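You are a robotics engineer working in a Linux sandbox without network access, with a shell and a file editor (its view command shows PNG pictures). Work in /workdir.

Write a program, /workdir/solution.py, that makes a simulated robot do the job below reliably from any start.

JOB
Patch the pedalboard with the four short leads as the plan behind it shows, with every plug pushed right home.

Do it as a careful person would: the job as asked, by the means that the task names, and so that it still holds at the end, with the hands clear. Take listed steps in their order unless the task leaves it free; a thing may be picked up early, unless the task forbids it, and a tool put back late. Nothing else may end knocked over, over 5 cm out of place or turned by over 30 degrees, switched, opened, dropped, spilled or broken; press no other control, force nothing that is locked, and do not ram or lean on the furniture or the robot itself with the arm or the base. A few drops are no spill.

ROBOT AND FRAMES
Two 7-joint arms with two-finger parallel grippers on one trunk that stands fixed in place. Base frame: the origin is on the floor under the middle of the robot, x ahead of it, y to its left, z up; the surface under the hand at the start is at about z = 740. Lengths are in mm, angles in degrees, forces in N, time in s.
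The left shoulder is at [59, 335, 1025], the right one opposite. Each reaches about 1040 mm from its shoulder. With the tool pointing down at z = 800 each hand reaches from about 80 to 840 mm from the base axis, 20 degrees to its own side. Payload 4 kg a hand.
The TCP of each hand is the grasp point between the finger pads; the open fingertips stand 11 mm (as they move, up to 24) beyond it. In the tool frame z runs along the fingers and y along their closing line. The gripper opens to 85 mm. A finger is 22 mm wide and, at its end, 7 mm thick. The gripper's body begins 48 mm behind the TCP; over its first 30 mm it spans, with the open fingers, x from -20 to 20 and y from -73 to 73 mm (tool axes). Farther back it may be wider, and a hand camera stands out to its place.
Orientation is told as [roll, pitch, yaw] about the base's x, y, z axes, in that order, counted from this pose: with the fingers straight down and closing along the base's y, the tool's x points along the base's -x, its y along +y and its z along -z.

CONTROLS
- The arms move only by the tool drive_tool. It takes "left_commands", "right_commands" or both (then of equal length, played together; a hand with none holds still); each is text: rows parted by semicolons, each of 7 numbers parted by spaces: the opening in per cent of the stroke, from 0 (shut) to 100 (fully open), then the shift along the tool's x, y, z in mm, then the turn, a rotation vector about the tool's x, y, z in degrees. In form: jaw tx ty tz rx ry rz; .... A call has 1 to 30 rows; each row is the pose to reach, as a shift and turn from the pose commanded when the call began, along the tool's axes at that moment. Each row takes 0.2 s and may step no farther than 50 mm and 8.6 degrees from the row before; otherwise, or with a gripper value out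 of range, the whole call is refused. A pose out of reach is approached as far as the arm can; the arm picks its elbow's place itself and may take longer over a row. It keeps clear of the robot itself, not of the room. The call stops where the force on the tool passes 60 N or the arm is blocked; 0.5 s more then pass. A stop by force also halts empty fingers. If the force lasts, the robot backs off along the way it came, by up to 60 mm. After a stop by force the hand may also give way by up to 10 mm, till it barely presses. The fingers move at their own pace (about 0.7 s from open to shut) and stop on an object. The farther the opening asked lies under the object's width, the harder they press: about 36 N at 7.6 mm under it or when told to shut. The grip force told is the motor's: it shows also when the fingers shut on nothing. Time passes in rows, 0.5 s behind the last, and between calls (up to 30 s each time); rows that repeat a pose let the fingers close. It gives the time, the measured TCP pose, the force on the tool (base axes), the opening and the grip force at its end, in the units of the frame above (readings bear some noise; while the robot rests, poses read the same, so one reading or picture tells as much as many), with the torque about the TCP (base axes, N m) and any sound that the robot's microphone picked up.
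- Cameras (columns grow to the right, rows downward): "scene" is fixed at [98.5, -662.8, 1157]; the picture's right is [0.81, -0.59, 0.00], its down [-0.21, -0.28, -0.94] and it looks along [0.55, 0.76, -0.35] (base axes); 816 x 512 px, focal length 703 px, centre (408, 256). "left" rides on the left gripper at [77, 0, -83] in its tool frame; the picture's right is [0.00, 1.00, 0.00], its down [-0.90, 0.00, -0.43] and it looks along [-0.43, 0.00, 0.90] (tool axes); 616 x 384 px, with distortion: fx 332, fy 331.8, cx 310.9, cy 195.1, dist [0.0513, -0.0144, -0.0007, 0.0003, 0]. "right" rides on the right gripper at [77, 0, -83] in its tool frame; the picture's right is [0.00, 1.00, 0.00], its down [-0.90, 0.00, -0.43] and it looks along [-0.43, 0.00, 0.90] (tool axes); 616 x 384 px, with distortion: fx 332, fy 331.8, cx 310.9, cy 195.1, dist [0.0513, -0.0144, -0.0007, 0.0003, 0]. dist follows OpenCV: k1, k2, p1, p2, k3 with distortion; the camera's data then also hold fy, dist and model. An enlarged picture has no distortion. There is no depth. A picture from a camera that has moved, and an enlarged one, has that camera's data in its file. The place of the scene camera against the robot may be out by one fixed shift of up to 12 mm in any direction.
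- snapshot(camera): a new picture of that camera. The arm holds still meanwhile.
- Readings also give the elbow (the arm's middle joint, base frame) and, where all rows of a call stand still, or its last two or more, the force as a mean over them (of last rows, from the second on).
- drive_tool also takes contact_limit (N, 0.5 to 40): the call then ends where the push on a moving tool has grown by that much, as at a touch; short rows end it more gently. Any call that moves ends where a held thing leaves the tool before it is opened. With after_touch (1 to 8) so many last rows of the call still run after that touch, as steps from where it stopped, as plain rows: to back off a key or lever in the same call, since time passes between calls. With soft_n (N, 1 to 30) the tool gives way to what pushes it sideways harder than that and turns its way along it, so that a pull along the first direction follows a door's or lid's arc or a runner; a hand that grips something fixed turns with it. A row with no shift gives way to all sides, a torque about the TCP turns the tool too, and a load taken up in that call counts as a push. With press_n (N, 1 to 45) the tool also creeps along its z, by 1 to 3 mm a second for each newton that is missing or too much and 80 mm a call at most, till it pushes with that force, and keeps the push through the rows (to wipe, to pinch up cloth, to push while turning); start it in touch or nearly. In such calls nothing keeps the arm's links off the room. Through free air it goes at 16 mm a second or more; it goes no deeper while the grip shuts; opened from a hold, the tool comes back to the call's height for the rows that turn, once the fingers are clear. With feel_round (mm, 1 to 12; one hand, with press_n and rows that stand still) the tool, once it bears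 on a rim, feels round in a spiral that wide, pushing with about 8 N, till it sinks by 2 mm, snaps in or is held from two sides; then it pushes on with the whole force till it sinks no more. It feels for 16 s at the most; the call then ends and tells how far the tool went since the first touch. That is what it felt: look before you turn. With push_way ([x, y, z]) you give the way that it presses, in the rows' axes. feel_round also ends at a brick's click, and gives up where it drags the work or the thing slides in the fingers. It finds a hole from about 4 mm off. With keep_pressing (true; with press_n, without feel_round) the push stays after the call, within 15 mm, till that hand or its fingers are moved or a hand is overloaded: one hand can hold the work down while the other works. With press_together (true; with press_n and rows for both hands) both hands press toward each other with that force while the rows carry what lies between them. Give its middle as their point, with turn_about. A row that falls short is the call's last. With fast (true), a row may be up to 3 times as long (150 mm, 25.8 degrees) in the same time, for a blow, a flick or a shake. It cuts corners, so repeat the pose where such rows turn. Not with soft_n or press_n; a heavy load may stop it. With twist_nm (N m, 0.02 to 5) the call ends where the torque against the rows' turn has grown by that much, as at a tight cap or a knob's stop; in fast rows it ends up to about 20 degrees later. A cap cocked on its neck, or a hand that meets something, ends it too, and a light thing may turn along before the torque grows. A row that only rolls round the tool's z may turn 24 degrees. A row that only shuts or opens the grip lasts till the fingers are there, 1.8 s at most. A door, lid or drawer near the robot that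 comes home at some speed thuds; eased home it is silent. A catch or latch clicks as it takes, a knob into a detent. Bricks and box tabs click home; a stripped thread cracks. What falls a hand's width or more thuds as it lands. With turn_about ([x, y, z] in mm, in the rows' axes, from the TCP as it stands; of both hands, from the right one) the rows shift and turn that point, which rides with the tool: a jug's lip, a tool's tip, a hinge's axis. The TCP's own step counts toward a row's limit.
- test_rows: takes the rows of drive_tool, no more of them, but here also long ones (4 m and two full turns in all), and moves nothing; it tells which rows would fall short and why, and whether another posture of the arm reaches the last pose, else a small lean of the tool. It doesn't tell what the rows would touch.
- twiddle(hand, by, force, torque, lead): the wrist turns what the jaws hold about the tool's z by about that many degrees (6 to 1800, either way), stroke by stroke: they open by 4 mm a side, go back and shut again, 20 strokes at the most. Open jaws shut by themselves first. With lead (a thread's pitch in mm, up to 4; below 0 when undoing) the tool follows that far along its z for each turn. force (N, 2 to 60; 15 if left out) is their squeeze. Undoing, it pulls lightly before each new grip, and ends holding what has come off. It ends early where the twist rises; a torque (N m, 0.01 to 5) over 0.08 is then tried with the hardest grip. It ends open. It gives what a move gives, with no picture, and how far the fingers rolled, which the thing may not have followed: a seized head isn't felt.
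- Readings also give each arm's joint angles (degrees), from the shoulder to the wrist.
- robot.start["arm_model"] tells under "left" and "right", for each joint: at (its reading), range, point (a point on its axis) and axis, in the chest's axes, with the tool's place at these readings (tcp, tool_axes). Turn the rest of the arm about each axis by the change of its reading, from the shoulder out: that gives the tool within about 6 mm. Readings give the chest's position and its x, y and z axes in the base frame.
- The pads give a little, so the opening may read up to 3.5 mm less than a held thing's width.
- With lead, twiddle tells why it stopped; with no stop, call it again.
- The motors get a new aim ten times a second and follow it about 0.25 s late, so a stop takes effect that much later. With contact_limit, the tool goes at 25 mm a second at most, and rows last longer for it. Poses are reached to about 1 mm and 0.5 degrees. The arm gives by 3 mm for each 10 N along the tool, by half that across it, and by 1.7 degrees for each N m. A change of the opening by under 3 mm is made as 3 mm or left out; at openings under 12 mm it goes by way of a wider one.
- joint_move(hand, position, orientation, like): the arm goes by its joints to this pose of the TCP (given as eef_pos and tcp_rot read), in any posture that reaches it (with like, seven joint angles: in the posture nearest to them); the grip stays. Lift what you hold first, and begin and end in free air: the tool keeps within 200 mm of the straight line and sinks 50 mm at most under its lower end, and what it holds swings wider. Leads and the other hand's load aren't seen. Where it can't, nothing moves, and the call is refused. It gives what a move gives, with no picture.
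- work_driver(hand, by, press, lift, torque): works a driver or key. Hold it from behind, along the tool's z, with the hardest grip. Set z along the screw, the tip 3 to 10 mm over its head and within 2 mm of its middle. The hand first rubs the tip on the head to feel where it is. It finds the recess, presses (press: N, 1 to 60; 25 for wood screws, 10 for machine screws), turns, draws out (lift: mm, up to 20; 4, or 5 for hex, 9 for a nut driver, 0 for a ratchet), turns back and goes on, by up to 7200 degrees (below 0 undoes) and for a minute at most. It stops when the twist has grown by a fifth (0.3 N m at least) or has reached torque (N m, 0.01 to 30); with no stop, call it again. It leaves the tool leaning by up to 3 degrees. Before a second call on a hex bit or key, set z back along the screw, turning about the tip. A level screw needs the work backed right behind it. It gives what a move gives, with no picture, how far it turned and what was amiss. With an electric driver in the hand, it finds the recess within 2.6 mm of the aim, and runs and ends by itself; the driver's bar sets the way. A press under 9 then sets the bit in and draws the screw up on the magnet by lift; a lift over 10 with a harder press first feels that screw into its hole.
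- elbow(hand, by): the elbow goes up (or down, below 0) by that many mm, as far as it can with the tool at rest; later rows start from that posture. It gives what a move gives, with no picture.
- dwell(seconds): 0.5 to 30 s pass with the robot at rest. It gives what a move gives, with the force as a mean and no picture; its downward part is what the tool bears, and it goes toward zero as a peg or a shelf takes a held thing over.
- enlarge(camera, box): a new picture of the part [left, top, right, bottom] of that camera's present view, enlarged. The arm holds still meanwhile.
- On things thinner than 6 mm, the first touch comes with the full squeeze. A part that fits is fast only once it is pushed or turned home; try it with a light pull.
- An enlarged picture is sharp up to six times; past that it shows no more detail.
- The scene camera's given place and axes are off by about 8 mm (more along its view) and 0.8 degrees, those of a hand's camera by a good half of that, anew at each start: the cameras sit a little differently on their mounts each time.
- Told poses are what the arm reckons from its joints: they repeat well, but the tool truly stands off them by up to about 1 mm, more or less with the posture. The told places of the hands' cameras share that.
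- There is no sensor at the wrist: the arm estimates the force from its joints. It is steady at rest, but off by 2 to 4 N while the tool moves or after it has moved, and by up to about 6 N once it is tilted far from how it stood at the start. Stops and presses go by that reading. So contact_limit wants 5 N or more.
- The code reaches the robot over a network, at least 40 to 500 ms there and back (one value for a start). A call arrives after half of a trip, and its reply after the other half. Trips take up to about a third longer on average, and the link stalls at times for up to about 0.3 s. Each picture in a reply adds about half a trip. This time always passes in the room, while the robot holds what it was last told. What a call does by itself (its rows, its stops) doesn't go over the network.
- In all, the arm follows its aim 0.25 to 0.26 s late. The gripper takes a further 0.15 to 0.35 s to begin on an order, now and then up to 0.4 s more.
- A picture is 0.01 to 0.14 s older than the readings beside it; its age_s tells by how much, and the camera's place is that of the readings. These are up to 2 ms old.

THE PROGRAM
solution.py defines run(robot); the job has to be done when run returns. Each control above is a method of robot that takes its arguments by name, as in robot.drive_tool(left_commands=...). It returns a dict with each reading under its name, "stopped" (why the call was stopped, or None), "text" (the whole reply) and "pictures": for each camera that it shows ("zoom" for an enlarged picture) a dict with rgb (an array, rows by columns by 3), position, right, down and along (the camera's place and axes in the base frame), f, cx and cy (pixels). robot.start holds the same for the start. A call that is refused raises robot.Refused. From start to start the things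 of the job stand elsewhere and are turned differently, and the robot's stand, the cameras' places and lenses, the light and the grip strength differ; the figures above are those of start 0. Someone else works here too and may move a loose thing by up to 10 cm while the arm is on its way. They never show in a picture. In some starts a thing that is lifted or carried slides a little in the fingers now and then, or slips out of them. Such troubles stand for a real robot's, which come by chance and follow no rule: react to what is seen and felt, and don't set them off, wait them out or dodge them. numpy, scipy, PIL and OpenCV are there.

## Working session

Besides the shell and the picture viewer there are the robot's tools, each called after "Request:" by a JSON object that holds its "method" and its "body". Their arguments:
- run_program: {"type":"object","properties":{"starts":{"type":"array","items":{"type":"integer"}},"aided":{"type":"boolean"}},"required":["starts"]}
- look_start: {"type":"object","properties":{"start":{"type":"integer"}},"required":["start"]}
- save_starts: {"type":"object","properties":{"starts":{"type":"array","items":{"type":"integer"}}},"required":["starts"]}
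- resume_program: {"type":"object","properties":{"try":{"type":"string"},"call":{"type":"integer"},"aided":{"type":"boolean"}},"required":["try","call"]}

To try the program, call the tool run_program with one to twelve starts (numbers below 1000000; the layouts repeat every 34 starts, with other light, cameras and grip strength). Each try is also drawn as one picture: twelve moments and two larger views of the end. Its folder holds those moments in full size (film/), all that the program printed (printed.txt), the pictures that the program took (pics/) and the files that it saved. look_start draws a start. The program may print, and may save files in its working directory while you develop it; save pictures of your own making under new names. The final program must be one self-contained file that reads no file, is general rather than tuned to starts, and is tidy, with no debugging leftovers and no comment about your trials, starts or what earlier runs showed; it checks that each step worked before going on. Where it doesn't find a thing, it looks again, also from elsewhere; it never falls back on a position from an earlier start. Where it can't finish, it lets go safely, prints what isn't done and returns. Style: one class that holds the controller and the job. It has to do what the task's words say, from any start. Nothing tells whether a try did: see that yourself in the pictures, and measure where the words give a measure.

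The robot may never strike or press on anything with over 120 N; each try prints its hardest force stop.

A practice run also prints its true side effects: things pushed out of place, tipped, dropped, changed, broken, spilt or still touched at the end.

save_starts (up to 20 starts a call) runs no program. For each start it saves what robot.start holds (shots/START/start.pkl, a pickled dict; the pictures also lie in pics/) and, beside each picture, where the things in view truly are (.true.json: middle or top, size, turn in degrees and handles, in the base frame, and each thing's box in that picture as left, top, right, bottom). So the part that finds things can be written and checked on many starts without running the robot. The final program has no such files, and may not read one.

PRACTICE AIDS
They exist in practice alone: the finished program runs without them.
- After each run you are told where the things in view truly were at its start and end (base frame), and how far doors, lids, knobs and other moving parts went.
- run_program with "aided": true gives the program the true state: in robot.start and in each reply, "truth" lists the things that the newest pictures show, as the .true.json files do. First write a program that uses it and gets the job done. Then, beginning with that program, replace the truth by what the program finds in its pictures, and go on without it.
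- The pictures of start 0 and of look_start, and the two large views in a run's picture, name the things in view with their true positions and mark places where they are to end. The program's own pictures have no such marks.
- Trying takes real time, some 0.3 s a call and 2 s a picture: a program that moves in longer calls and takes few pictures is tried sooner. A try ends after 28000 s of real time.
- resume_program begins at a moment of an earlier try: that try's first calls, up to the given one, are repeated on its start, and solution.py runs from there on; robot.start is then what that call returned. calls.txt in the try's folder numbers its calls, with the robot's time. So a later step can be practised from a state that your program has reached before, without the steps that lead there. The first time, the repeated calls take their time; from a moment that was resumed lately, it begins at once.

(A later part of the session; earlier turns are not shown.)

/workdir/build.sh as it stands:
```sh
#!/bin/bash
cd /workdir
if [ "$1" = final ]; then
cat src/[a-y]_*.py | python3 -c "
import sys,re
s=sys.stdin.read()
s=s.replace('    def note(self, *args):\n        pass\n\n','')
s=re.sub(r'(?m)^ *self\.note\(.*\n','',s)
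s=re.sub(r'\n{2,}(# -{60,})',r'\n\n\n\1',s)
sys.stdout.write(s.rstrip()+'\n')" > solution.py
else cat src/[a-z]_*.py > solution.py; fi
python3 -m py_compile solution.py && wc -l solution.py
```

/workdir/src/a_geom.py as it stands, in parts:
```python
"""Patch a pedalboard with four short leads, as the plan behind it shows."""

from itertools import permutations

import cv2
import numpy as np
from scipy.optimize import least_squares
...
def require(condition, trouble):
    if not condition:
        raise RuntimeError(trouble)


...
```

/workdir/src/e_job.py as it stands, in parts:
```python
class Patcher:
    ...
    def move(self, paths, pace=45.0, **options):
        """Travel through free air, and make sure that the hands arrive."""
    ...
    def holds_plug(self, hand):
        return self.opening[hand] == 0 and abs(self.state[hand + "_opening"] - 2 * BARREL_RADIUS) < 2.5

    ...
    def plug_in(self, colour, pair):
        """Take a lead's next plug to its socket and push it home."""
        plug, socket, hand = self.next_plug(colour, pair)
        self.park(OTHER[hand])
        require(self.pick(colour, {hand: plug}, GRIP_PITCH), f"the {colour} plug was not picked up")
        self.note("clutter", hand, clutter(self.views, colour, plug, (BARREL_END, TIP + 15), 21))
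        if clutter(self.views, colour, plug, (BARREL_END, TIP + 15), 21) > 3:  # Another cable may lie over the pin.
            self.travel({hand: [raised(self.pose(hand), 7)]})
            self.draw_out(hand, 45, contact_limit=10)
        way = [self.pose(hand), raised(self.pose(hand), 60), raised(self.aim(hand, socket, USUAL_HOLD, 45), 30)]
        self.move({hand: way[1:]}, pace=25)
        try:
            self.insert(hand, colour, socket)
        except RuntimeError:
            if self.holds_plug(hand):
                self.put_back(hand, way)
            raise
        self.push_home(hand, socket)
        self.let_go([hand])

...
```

Request:
{"method": "run_program", "body": {"starts": [8,9,10,14,15,16,17,18], "aided": true}}

```text
start 8: the program ran to its end; ended at 921 s after 473 calls; force stops 0; side effects: none; picture: runs/023_start8/film.png
truly, at the start (base frame, mm): red patch lead middle [480.0, 16.0, 743.0]; red jack plug middle [489.0, 222.0, 747.0], turned 158.0 degrees; red jack plug middle [472.0, -191.0, 747.0], turned 167.0 degrees; yellow patch lead middle [545.0, -29.0, 743.0]; yellow jack plug middle [542.0, 178.0, 747.0], turned 175.0 degrees; yellow jack plug middle [549.0, -236.0, 747.0], turned 4.0 degrees; green patch lead middle [595.0, -5.0, 743.0]; green jack plug middle [596.0, 202.0, 747.0], turned 163.0 degrees; green jack plug middle [595.0, -212.0, 747.0], turned 18.0 degrees; purple patch lead middle [625.0, -6.0, 743.0]; purple jack plug middle [625.0, 201.0, 747.0], turned 174.0 degrees; purple jack plug middle [625.0, -213.0, 747.0], turned 3.0 degrees; green blade switch middle [483.0, -345.0, 763.0], turned -90.0 degrees; cream switch tip middle [458.0, -410.0, 748.0], turned -90.0 degrees; red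 pickguard middle [622.0, -418.0, 763.0], turned -90.0 degrees; pickguard rest middle [641.0, -403.0, 751.0], turned -90.0 degrees
truly, at the end (base frame, mm): red patch lead middle [563.0, 35.0, 769.0]; red jack plug middle [657.0, 151.0, 781.0], turned -85.0 degrees; red jack plug middle [669.0, -77.0, 781.0], turned -88.0 degrees; yellow patch lead middle [562.0, -121.0, 764.0]; yellow jack plug middle [667.0, -29.0, 781.0], turned -86.0 degrees; yellow jack plug middle [675.0, -191.0, 781.0], turned -96.0 degrees; green patch lead middle [561.0, -54.0, 761.0]; green jack plug middle [663.0, 37.0, 781.0], turned -86.0 degrees; green jack plug middle [673.0, -143.0, 781.0], turned -89.0 degrees; purple patch lead middle [544.0, 133.0, 763.0]; purple jack plug middle [654.0, 199.0, 781.0], turned -86.0 degrees; purple jack plug middle [660.0, 85.0, 781.0], turned -87.0 degrees; green blade switch middle [483.0, -345.0, 763.0], turned -90.0 degrees; red scrap tray middle [548.0, 320.0, 756.0], turned -90.0 degrees; cream switch tip middle [458.0, -410.0, 748.0], turned -90.0 degrees
the purple plug slipped out of the fingers
the red plug slipped out of the fingers
t 919.7

start 9: the program ran to its end; ended at 889 s after 496 calls; force stops 0; side effects: none; picture: runs/023_start9/film.png
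truly, at the start (base frame, mm): red patch lead middle [463.0, -33.0, 743.0]; red jack plug middle [463.0, 174.0, 747.0], turned 160.0 degrees; red jack plug middle [462.0, -240.0, 747.0], turned 169.0 degrees; yellow patch lead middle [525.0, -22.0, 743.0]; yellow jack plug middle [519.0, 185.0, 747.0], turned 176.0 degrees; yellow jack plug middle [530.0, -229.0, 747.0], turned 5.0 degrees; green patch lead middle [582.0, -36.0, 743.0]; green jack plug middle [593.0, 171.0, 747.0], turned 160.0 degrees; green jack plug middle [571.0, -243.0, 747.0], turned 15.0 degrees; purple patch lead middle [632.0, -20.0, 743.0]; purple jack plug middle [631.0, 187.0, 747.0], turned 174.0 degrees; purple jack plug middle [632.0, -227.0, 747.0], turned 3.0 degrees; green blade switch middle [483.0, -345.0, 763.0], turned -90.0 degrees; pedalboard middle [725.0, 2.0, 781.0], turned -90.0 degrees; cream switch tip middle [458.0, -410.0, 748.0], turned -90.0 degrees; red scrap tray middle [548.0, 320.0, 756.0], turned -90.0 degrees
truly, at the end (base frame, mm): red patch lead middle [550.0, 39.0, 770.0]; red jack plug middle [650.0, 149.0, 781.0], turned -84.0 degrees; red jack plug middle [650.0, -79.0, 781.0], turned -91.0 degrees; yellow patch lead middle [540.0, -117.0, 765.0]; yellow jack plug middle [650.0, -31.0, 781.0], turned -89.0 degrees; yellow jack plug middle [650.0, -193.0, 781.0], turned -96.0 degrees; green patch lead middle [543.0, -51.0, 762.0]; green jack plug middle [650.0, 35.0, 781.0], turned -89.0 degrees; green jack plug middle [650.0, -145.0, 781.0], turned -92.0 degrees; purple patch lead middle [537.0, 136.0, 762.0]; purple jack plug middle [650.0, 197.0, 781.0], turned -88.0 degrees; purple jack plug middle [650.0, 83.0, 781.0], turned -91.0 degrees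; green blade switch middle [483.0, -345.0, 763.0], turned -90.0 degrees; red scrap tray middle [548.0, 320.0, 756.0], turned -90.0 degrees; cream switch tip middle [458.0, -410.0, 748.0], turned -90.0 degrees
the purple plug slipped out of the fingers
the purple plug slipped out of the fingers
t 887.9

start 10: the program ran to its end; ended at 866 s after 475 calls; force stops 0; side effects: none; picture: runs/023_start10/film.png
truly, at the start (base frame, mm): red patch lead middle [449.0, -30.0, 743.0]; red jack plug middle [413.0, 174.0, 747.0], turned 170.0 degrees; red jack plug middle [486.0, -234.0, 747.0], turned 179.0 degrees; yellow patch lead middle [520.0, 8.0, 743.0]; yellow jack plug middle [498.0, 214.0, 747.0], turned -180.0 degrees; yellow jack plug middle [542.0, -198.0, 747.0], turned 9.0 degrees; green patch lead middle [584.0, -5.0, 743.0]; green jack plug middle [587.0, 201.0, 747.0], turned 162.0 degrees; green jack plug middle [581.0, -212.0, 747.0], turned 17.0 degrees; purple patch lead middle [636.0, -29.0, 743.0]; purple jack plug middle [640.0, 178.0, 747.0], turned 173.0 degrees; purple jack plug middle [632.0, -236.0, 747.0], turned 2.0 degrees; red scrap tray middle [548.0, 320.0, 756.0], turned -90.0 degrees; green blade switch middle [483.0, -345.0, 763.0], turned -90.0 degrees; cream switch tip middle [458.0, -410.0, 748.0], turned -90.0 degrees; pedalboard middle [744.0, 8.0, 781.0], turned -93.0 degrees
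truly, at the end (base frame, mm): red patch lead middle [572.0, 53.0, 770.0]; red jack plug middle [676.0, 159.0, 781.0], turned -89.0 degrees; red jack plug middle [666.0, -69.0, 781.0], turned -94.0 degrees; yellow patch lead middle [554.0, -102.0, 765.0]; yellow jack plug middle [668.0, -21.0, 781.0], turned -92.0 degrees; yellow jack plug middle [661.0, -183.0, 781.0], turned -95.0 degrees; green patch lead middle [561.0, -36.0, 763.0]; green jack plug middle [671.0, 45.0, 781.0], turned -92.0 degrees; green jack plug middle [663.0, -135.0, 781.0], turned -95.0 degrees; purple patch lead middle [563.0, 151.0, 762.0]; purple jack plug middle [679.0, 207.0, 781.0], turned -90.0 degrees; purple jack plug middle [673.0, 93.0, 781.0], turned -93.0 degrees; red scrap tray middle [548.0, 320.0, 756.0], turned -90.0 degrees; green blade switch middle [483.0, -345.0, 763.0], turned -90.0 degrees; blue shielding can middle [525.0, 515.0, 841.0], turned -90.0 degrees; cream switch tip middle [458.0, -410.0, 748.0], turned -90.0 degrees
the purple plug slipped out of the fingers
the green plug slipped out of the fingers
t 865.5

start 14: the program ran to its end; ended at 1068 s after 510 calls; force stops 0; side effects: none; picture: runs/023_start14/film.png
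truly, at the start (base frame, mm): red patch lead middle [454.0, -64.0, 743.0]; red jack plug middle [431.0, 142.0, 747.0], turned 166.0 degrees; red jack plug middle [477.0, -269.0, 747.0], turned 175.0 degrees; yellow patch lead middle [534.0, -97.0, 743.0]; yellow jack plug middle [538.0, 110.0, 747.0], turned 173.0 degrees; yellow jack plug middle [529.0, -304.0, 747.0], turned 2.0 degrees; green patch lead middle [586.0, -88.0, 743.0]; green jack plug middle [593.0, 119.0, 747.0], turned 159.0 degrees; green jack plug middle [580.0, -295.0, 747.0], turned 20.0 degrees; purple patch lead middle [660.0, 9.0, 743.0]; purple jack plug middle [709.0, 210.0, 747.0], turned -8.0 degrees; purple jack plug middle [610.0, -192.0, 747.0], turned 156.0 degrees; red scrap tray middle [548.0, 220.0, 756.0], turned -90.0 degrees; green blade switch middle [483.0, -445.0, 763.0], turned -90.0 degrees; cream switch tip middle [458.0, -510.0, 748.0], turned -90.0 degrees; blue shielding can middle [525.0, 415.0, 841.0], turned -90.0 degrees
truly, at the end (base frame, mm): red patch lead middle [571.0, -79.0, 770.0]; red jack plug middle [671.0, 31.0, 781.0], turned -87.0 degrees; red jack plug middle [671.0, -197.0, 781.0], turned -91.0 degrees; yellow patch lead middle [561.0, -235.0, 766.0]; yellow jack plug middle [671.0, -148.0, 781.0], turned -89.0 degrees; yellow jack plug middle [671.0, -311.0, 781.0], turned -178.0 degrees; green patch lead middle [564.0, -168.0, 762.0]; green jack plug middle [671.0, -82.0, 781.0], turned -89.0 degrees; green jack plug middle [671.0, -262.0, 781.0], turned -92.0 degrees; purple patch lead middle [557.0, 19.0, 762.0]; purple jack plug middle [671.0, 80.0, 781.0], turned -89.0 degrees; purple jack plug middle [671.0, -35.0, 781.0], turned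 -90.0 degrees; green blade switch middle [483.0, -445.0, 763.0], turned -90.0 degrees; red scrap tray middle [548.0, 220.0, 756.0], turned -90.0 degrees; cream switch tip middle [458.0, -510.0, 748.0], turned -90.0 degrees
the purple plug slipped out of the fingers
the red plug slipped out of the fingers
t 1066.7

start 15: the program ran to its end; ended at 739 s after 471 calls; force stops 0; side effects: none; picture: runs/023_start15/film.png
truly, at the start (base frame, mm): red patch lead middle [455.0, 10.0, 743.0]; red jack plug middle [490.0, 214.0, 747.0], turned 150.0 degrees; red jack plug middle [420.0, -194.0, 747.0], turned 159.0 degrees; yellow patch lead middle [526.0, -25.0, 743.0]; yellow jack plug middle [527.0, 182.0, 747.0], turned 174.0 degrees; yellow jack plug middle [525.0, -232.0, 747.0], turned 3.0 degrees; green patch lead middle [572.0, 11.0, 743.0]; green jack plug middle [572.0, 218.0, 747.0], turned 163.0 degrees; green jack plug middle [571.0, -196.0, 747.0], turned 18.0 degrees; purple patch lead middle [618.0, -24.0, 743.0]; purple jack plug middle [614.0, 183.0, 747.0], turned 175.0 degrees; purple jack plug middle [623.0, -231.0, 747.0], turned 4.0 degrees; green blade switch middle [483.0, -345.0, 763.0], turned -90.0 degrees; cream switch tip middle [458.0, -410.0, 748.0], turned -90.0 degrees; red scrap tray middle [548.0, 320.0, 756.0], turned -90.0 degrees; pedalboard middle [732.0, 3.0, 781.0], turned -93.0 degrees
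truly, at the end (base frame, mm): red patch lead middle [559.0, 47.0, 770.0]; red jack plug middle [664.0, 153.0, 781.0], turned -92.0 degrees; red jack plug middle [654.0, -75.0, 781.0], turned -92.0 degrees; yellow patch lead middle [543.0, -108.0, 765.0]; yellow jack plug middle [656.0, -27.0, 781.0], turned -91.0 degrees; yellow jack plug middle [649.0, -189.0, 781.0], turned -96.0 degrees; green patch lead middle [549.0, -42.0, 762.0]; green jack plug middle [659.0, 39.0, 781.0], turned -92.0 degrees; green jack plug middle [651.0, -141.0, 781.0], turned -95.0 degrees; purple patch lead middle [551.0, 144.0, 762.0]; purple jack plug middle [666.0, 201.0, 781.0], turned 24.0 degrees; purple jack plug middle [661.0, 87.0, 781.0], turned -93.0 degrees; red scrap tray middle [548.0, 320.0, 756.0], turned -90.0 degrees; green blade switch middle [483.0, -345.0, 763.0], turned -90.0 degrees; cream switch tip middle [458.0, -410.0, 748.0], turned -90.0 degrees; blue shielding can middle [525.0, 515.0, 841.0], turned -90.0 degrees
the green plug slipped out of the fingers
the green plug slipped out of the fingers
t 738.5

start 16: the program ran to its end; ended at 769 s after 470 calls; force stops 0; side effects: none; picture: runs/023_start16/film.png
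truly, at the start (base frame, mm): red patch lead middle [461.0, -37.0, 743.0]; red jack plug middle [468.0, 170.0, 747.0], turned 158.0 degrees; red jack plug middle [454.0, -244.0, 747.0], turned 167.0 degrees; yellow patch lead middle [518.0, -31.0, 743.0]; yellow jack plug middle [507.0, 176.0, 747.0], turned 177.0 degrees; yellow jack plug middle [528.0, -238.0, 747.0], turned 6.0 degrees; green patch lead middle [565.0, 3.0, 743.0]; green jack plug middle [564.0, 210.0, 747.0], turned 164.0 degrees; green jack plug middle [567.0, -204.0, 747.0], turned 19.0 degrees; purple patch lead middle [652.0, 106.0, 743.0]; purple jack plug middle [658.0, 313.0, 747.0], turned 172.0 degrees; purple jack plug middle [644.0, -101.0, 747.0], turned 1.0 degrees; red scrap tray middle [548.0, 320.0, 756.0], turned -90.0 degrees; green blade switch middle [483.0, -345.0, 763.0], turned -90.0 degrees; cream switch tip middle [458.0, -410.0, 748.0], turned -90.0 degrees; blue shielding can middle [525.0, 515.0, 841.0], turned -90.0 degrees
truly, at the end (base frame, mm): red patch lead middle [573.0, 43.0, 769.0]; red jack plug middle [675.0, 152.0, 781.0], turned -87.0 degrees; red jack plug middle [671.0, -76.0, 781.0], turned -92.0 degrees; yellow patch lead middle [561.0, -112.0, 764.0]; yellow jack plug middle [672.0, -28.0, 781.0], turned -90.0 degrees; yellow jack plug middle [669.0, -190.0, 781.0], turned -94.0 degrees; green patch lead middle [565.0, -46.0, 761.0]; green jack plug middle [673.0, 38.0, 781.0], turned -90.0 degrees; green jack plug middle [670.0, -142.0, 781.0], turned -93.0 degrees; purple patch lead middle [562.0, 141.0, 762.0]; purple jack plug middle [676.0, 200.0, 781.0], turned -81.0 degrees; purple jack plug middle [674.0, 86.0, 781.0], turned -92.0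 degrees; red scrap tray middle [548.0, 320.0, 756.0], turned -90.0 degrees; green blade switch middle [483.0, -345.0, 763.0], turned -90.0 degrees; cream switch tip middle [458.0, -410.0, 748.0], turned -90.0 degrees; blue shielding can middle [525.0, 515.0, 841.0], turned -90.0 degrees
the green plug slipped out of the fingers
the yellow plug slipped out of the fingers
t 769.0

start 17: the program ran to its end; ended at 757 s after 469 calls; force stops 0; side effects: none; picture: runs/023_start17/film.png
truly, at the start (base frame, mm): red patch lead middle [472.0, 53.0, 743.0]; red jack plug middle [474.0, 260.0, 747.0], turned 159.0 degrees; red jack plug middle [470.0, -154.0, 747.0], turned 169.0 degrees; yellow patch lead middle [511.0, 16.0, 743.0]; yellow jack plug middle [513.0, 223.0, 747.0], turned 174.0 degrees; yellow jack plug middle [509.0, -191.0, 747.0], turned 2.0 degrees; green patch lead middle [549.0, 68.0, 743.0]; green jack plug middle [544.0, 275.0, 747.0], turned 162.0 degrees; green jack plug middle [553.0, -139.0, 747.0], turned 24.0 degrees; purple patch lead middle [614.0, 21.0, 743.0]; purple jack plug middle [623.0, 228.0, 747.0], turned 172.0 degrees; purple jack plug middle [605.0, -185.0, 747.0], turned 1.0 degrees; green blade switch middle [483.0, -295.0, 763.0], turned -90.0 degrees; red scrap tray middle [548.0, 370.0, 756.0], turned -90.0 degrees; cream switch tip middle [458.0, -360.0, 748.0], turned -90.0 degrees; red pickguard middle [622.0, -368.0, 763.0], turned -90.0 degrees
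truly, at the end (base frame, mm): red patch lead middle [554.0, 46.0, 770.0]; red jack plug middle [654.0, 156.0, 781.0], turned -87.0 degrees; red jack plug middle [653.0, -72.0, 781.0], turned -91.0 degrees; yellow patch lead middle [544.0, -110.0, 764.0]; yellow jack plug middle [653.0, -24.0, 781.0], turned -89.0 degrees; yellow jack plug middle [653.0, -186.0, 781.0], turned -92.0 degrees; green patch lead middle [547.0, -44.0, 762.0]; green jack plug middle [653.0, 42.0, 781.0], turned -89.0 degrees; green jack plug middle [653.0, -138.0, 781.0], turned -92.0 degrees; purple patch lead middle [541.0, 143.0, 762.0]; purple jack plug middle [654.0, 204.0, 781.0], turned -88.0 degrees; purple jack plug middle [654.0, 90.0, 781.0], turned -91.0 degrees; green blade switch middle [483.0, -295.0, 763.0], turned -90.0 degrees; cream switch tip middle [458.0, -360.0, 748.0], turned -90.0 degrees; red scrap tray middle [548.0, 370.0, 756.0], turned -90.0 degrees
the purple plug slipped out of the fingers
the purple plug was not picked up
the green plug slipped out of the fingers
t 756.3

start 18: the program ran to its end; ended at 796 s after 451 calls; force stops 0; side effects: none; picture: runs/023_start18/film.png
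truly, at the start (base frame, mm): red patch lead middle [495.0, -89.0, 743.0]; red jack plug middle [492.0, 118.0, 747.0], turned 161.0 degrees; red jack plug middle [498.0, -296.0, 747.0], turned 170.0 degrees; yellow patch lead middle [570.0, -57.0, 743.0]; yellow jack plug middle [560.0, 150.0, 747.0], turned 177.0 degrees; yellow jack plug middle [580.0, -263.0, 747.0], turned 6.0 degrees; green patch lead middle [627.0, -74.0, 743.0]; green jack plug middle [622.0, 133.0, 747.0], turned 165.0 degrees; green jack plug middle [631.0, -281.0, 747.0], turned 20.0 degrees; purple patch lead middle [685.0, -44.0, 743.0]; purple jack plug middle [690.0, 163.0, 747.0], turned 173.0 degrees; purple jack plug middle [680.0, -251.0, 747.0], turned 2.0 degrees; green blade switch middle [533.0, -395.0, 763.0], turned -90.0 degrees; red scrap tray middle [598.0, 270.0, 756.0], turned -90.0 degrees; cream switch tip middle [508.0, -460.0, 748.0], turned -90.0 degrees; red pickguard middle [672.0, -468.0, 763.0], turned -90.0 degrees
truly, at the end (base frame, mm): red patch lead middle [613.0, 0.0, 770.0]; red jack plug middle [714.0, 109.0, 781.0], turned -88.0 degrees; red jack plug middle [712.0, -119.0, 781.0], turned -92.0 degrees; yellow patch lead middle [602.0, -156.0, 764.0]; yellow jack plug middle [713.0, -71.0, 781.0], turned -90.0 degrees; yellow jack plug middle [711.0, -233.0, 781.0], turned -93.0 degrees; green patch lead middle [606.0, -90.0, 762.0]; green jack plug middle [713.0, -5.0, 781.0], turned -89.0 degrees; green jack plug middle [712.0, -185.0, 781.0], turned -93.0 degrees; purple patch lead middle [601.0, 97.0, 762.0]; purple jack plug middle [715.0, 157.0, 781.0], turned -89.0 degrees; purple jack plug middle [714.0, 43.0, 781.0], turned -91.0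 degrees; red scrap tray middle [598.0, 270.0, 756.0], turned -90.0 degrees; green blade switch middle [533.0, -395.0, 763.0], turned -90.0 degrees; cream switch tip middle [508.0, -460.0, 748.0], turned -90.0 degrees; blue shielding can middle [575.0, 465.0, 841.0], turned -90.0 degrees
the red plug slipped out of the fingers
t 794.7
```

```bash
cd /workdir && python3 - <<'E'
def edit(p,pairs):
    s=open(p).read()
    for a,b in pairs:
        assert s.count(a)==1,a
        s=s.replace(a,b)
    open(p,'w').write(s)
edit('src/e_job.py',[("        self.move({hand: way[1:]}, pace=25)\n","        self.move({hand: way[1:]}, pace=25)\n        require(self.holds_plug(hand), f\"the {colour} plug slipped out on the way\")\n")])
edit('src/a_geom.py',[('"""Patch a pedalboard with four short leads, as the plan behind it shows."""','''"""Patch a pedalboard with four short leads, as the plan behind it shows.

The robot measures the board, reads the plan and lays the leads out side by side. Then one hand
takes each plug to its socket and pushes it home, while the other holds the board down. After
every step it looks at the board and the leads anew. Lengths are in mm, angles in degrees.
"""''')])
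E
./build.sh final && awk 'length>120{print FILENAME": "FNR": "length}' solution.py; grep -n "#" solution.py | cut -c1-150; grep -nE "open\(|pickle|truth|note" solution.py; sed -n '/def inspect/,/def seek_plugs/p;/def insert/,$p' solution.py
```

```text
1172 solution.py
20:# The robot. OUTLINE: back from the shut fingertips, half the thickness, half the width.
30:# The board's frame lies midway between the sockets: x into the pedals, y left, z up.
38:# The plan card's frame lies in the middle of its row of drawn sockets.
43:# A plug's frame lies in the middle of its barrel, with x toward the tip.
50:# Poses before the board: x, y, height over the table, yaw, pitch, lean.
60:# Hue (degrees) and least chroma in the plane of log(R/G) and log(B/G).
97:# ---------------------------------------------------------------- pictures
169:# ---------------------------------------------------------------- the board
184:    patch[::2] += 0.2  # Fine stripes, so that a blank patch matches nothing.
267:# ---------------------------------------------------------------- the plan
322:# ---------------------------------------------------------------- plugs
472:# ---------------------------------------------------------------- hands
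473:# A hand's pose is (x, y, z, yaw, pitch, lean): it leans to the left of the way it heads.
560:    # ------------------------------------------------------------ moving
670:    # ------------------------------------------------------------ looking
799:    # ------------------------------------------------------------ picking up
968:    # ------------------------------------------------------------ plugging in
1018:                gap -= 4  # The hole lies at the picture's edge; nearer, more of it shows.
1091:        if clutter(self.views, colour, plug, (BARREL_END, TIP + 15), 21) > 3:  # Another cable may lie over the pin.
    def inspect(self):
        """See where the board is now, and which plugs stand in its sockets."""
        for _ in range(3):
            views = self.look_from(INSPECTING_POSE)
            rough = find_board(views, self.board[2])
            if rough is None or np.abs(place(rough, SOCKETS) - place(self.board, SOCKETS)).max() < 8:
                break
            self.board = rough
        self.follow(views, 16)
        for socket, colour in self.tried.items():
            view = views[socket // 4]
            score, gap = fit_seated_plug(view, colour, self.board, socket)
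            if score > 0.66:
                self.standing[socket] = gap
            elif socket not in self.home or find_sockets(view, self.board, [socket], 3, least=0.8):
                self.standing.pop(socket, None)
            if self.standing.get(socket, np.inf) > 5:
                self.home.discard(socket)
        return views

    def survey(self):
        """Look at the board and then over the leads."""
        self.views = self.inspect() + self.look_from(SURVEY_POSE)
        self.unwind()

    def lying_plugs(self, colour, views, least=LEAST_SCORE):
        """The poses of all plugs of that colour that lie on the table, the surest first."""
        seated = [place(self.board, SOCKETS[s] - [SHOULDER + gap, 0, 0]) for s, gap in self.standing.items()]
        found = []
        for view in views:
            for score, pose in find_plugs(view, colour, self.table):
                x, y, _ = within(self.board, pose[:3])
                line = unit(pose[:3] - view["eye"])
                behind_one = any(np.linalg.norm(np.cross(line, p - view["eye"])) < 14 for p in seated)
                on_board = x > 0 and abs(y) < PLATE_HALF_WIDTH
                if score > least and not (behind_one or on_board or x > 120 or abs(y) > 420):
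                    found.append((score, pose))
        best = []
        for _, pose in sorted(found, key=lambda item: -item[0]):
            if all(np.linalg.norm(pose[:3] - other[:3]) > 13 for other in best):
                best.append(pose)
        return best

    def seek_plugs(self, colour):
    def insert(self, hand, colour, socket):
        """Bring a held plug from before its socket into the hole, while the other hand holds the board."""
        hold = USUAL_HOLD
        self.hold_the_board(OTHER[hand], socket)
        self.tried[socket], self.snapped = colour, False
        for _ in range(3):
            self.move({hand: [self.aim(hand, socket, hold, AIMING_GAP)]}, pace=12)
            hold = self.line_up(hand, colour, socket, hold)
            if self.enter(hand, socket, hold):
                self.standing[socket] = 0
                return
        raise RuntimeError(f"the {colour} plug did not enter its socket")

    def put_back(self, hand, way):
        """Take a held plug back along the way that it came, and lay it down."""
        other = OTHER[hand]
        self.draw_out(hand, 25)
        self.travel({other: [self.way_up(other)]}, pace=30)
        self.park(other)
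        self.move({hand: [*way[:0:-1], raised(way[0], 18)]}, pace=25)
        self.travel({hand: way[:1]}, pace=3, contact_limit=8)
        self.let_go([hand])

    def plug_in(self, colour, pair):
        """Take a lead's next plug to its socket and push it home."""
        plug, socket, hand = self.next_plug(colour, pair)
        self.park(OTHER[hand])
        require(self.pick(colour, {hand: plug}, GRIP_PITCH), f"the {colour} plug was not picked up")
        if clutter(self.views, colour, plug, (BARREL_END, TIP + 15), 21) > 3:  # Another cable may lie over the pin.
            self.travel({hand: [raised(self.pose(hand), 7)]})
            self.draw_out(hand, 45, contact_limit=10)
        way = [self.pose(hand), raised(self.pose(hand), 60), raised(self.aim(hand, socket, USUAL_HOLD, 45), 30)]
        self.move({hand: way[1:]}, pace=25)
        require(self.holds_plug(hand), f"the {colour} plug slipped out on the way")
        try:
            self.insert(hand, colour, socket)
        except RuntimeError:
            if self.holds_plug(hand):
                self.put_back(hand, way)
            raise
        self.push_home(hand, socket)
        self.let_go([hand])

    def push_again(self, socket):
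        """Take a plug in its socket anew and push it home; one that is blocked is drawn out again."""
        hand = "left" if SOCKETS[socket, 1] > 0 else "right"
        self.hold_the_board(OTHER[hand], socket)
        pose = self.aim(hand, socket, USUAL_HOLD, self.standing[socket] + SHOULDER - TIP + 2)
        self.opening[hand] = 26
        self.move({hand: [self.way_up(hand), drawn_back(pose, HOVER), drawn_back(pose, 25)]})
        self.move({hand: [pose]}, pace=5, contact_limit=8)
        self.grip([hand], 0)
        require(self.holds_plug(hand), "a plug in its socket was not gripped")
        self.snapped = False
        self.push_home(hand, socket)
        if self.snapped or self.standing[socket] < 2:
            self.home.add(socket)
            self.let_go([hand])
        else:
            self.draw_out(hand, 90, soft_n=4)

    def attempt(self, step, *arguments):
        """Try a step. However it ends, take the hands up and see how things stand."""
        try:
            step(*arguments)
        except RuntimeError as trouble:
            print(trouble)
        for _ in range(3):
            try:
                self.withdraw()
                return self.survey()
            except RuntimeError as trouble:
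                print(trouble)
        raise RuntimeError("the hands could not be taken up")

    def patch(self, colour, pair):
        """Go on till both plugs of a lead are home, or too many tries have failed."""
        for _ in range(8):
            if self.home.issuperset(pair):
                return
            proud = [s for s in pair if s in self.standing and s not in self.home]
            if proud:
                self.attempt(self.push_again, proud[0])
            else:
                self.attempt(self.plug_in, colour, pair)
                self.loosen(colour)

    def give_up(self, trouble):
        """Say why, let go of everything and take the hands up as far as they will go."""
        print("giving up:", trouble)
        try:
            self.withdraw()
        except RuntimeError as hindrance:
            print("the hands may not be clear:", hindrance)

    def run(self):
        try:
            self.measure_the_board()
            plan = self.read_the_plan()
            order = self.clear_the_front()
            for colour, pair in 2 * list(zip(order, plan)):
                self.patch(colour, pair)
        except RuntimeError as trouble:
            self.give_up(trouble)
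        for socket in sorted(set(range(len(SOCKETS))) - self.home):
            print(f"not done: no plug is home in socket {socket + 1}, counted from the left")


def run(robot):
    Patcher(robot).run()
```

```bash
cd /workdir && cp solution.py final_v2.py && rm -rf src_bak_023 && cp -r src src_bak_023
```

```text
(no output)
```

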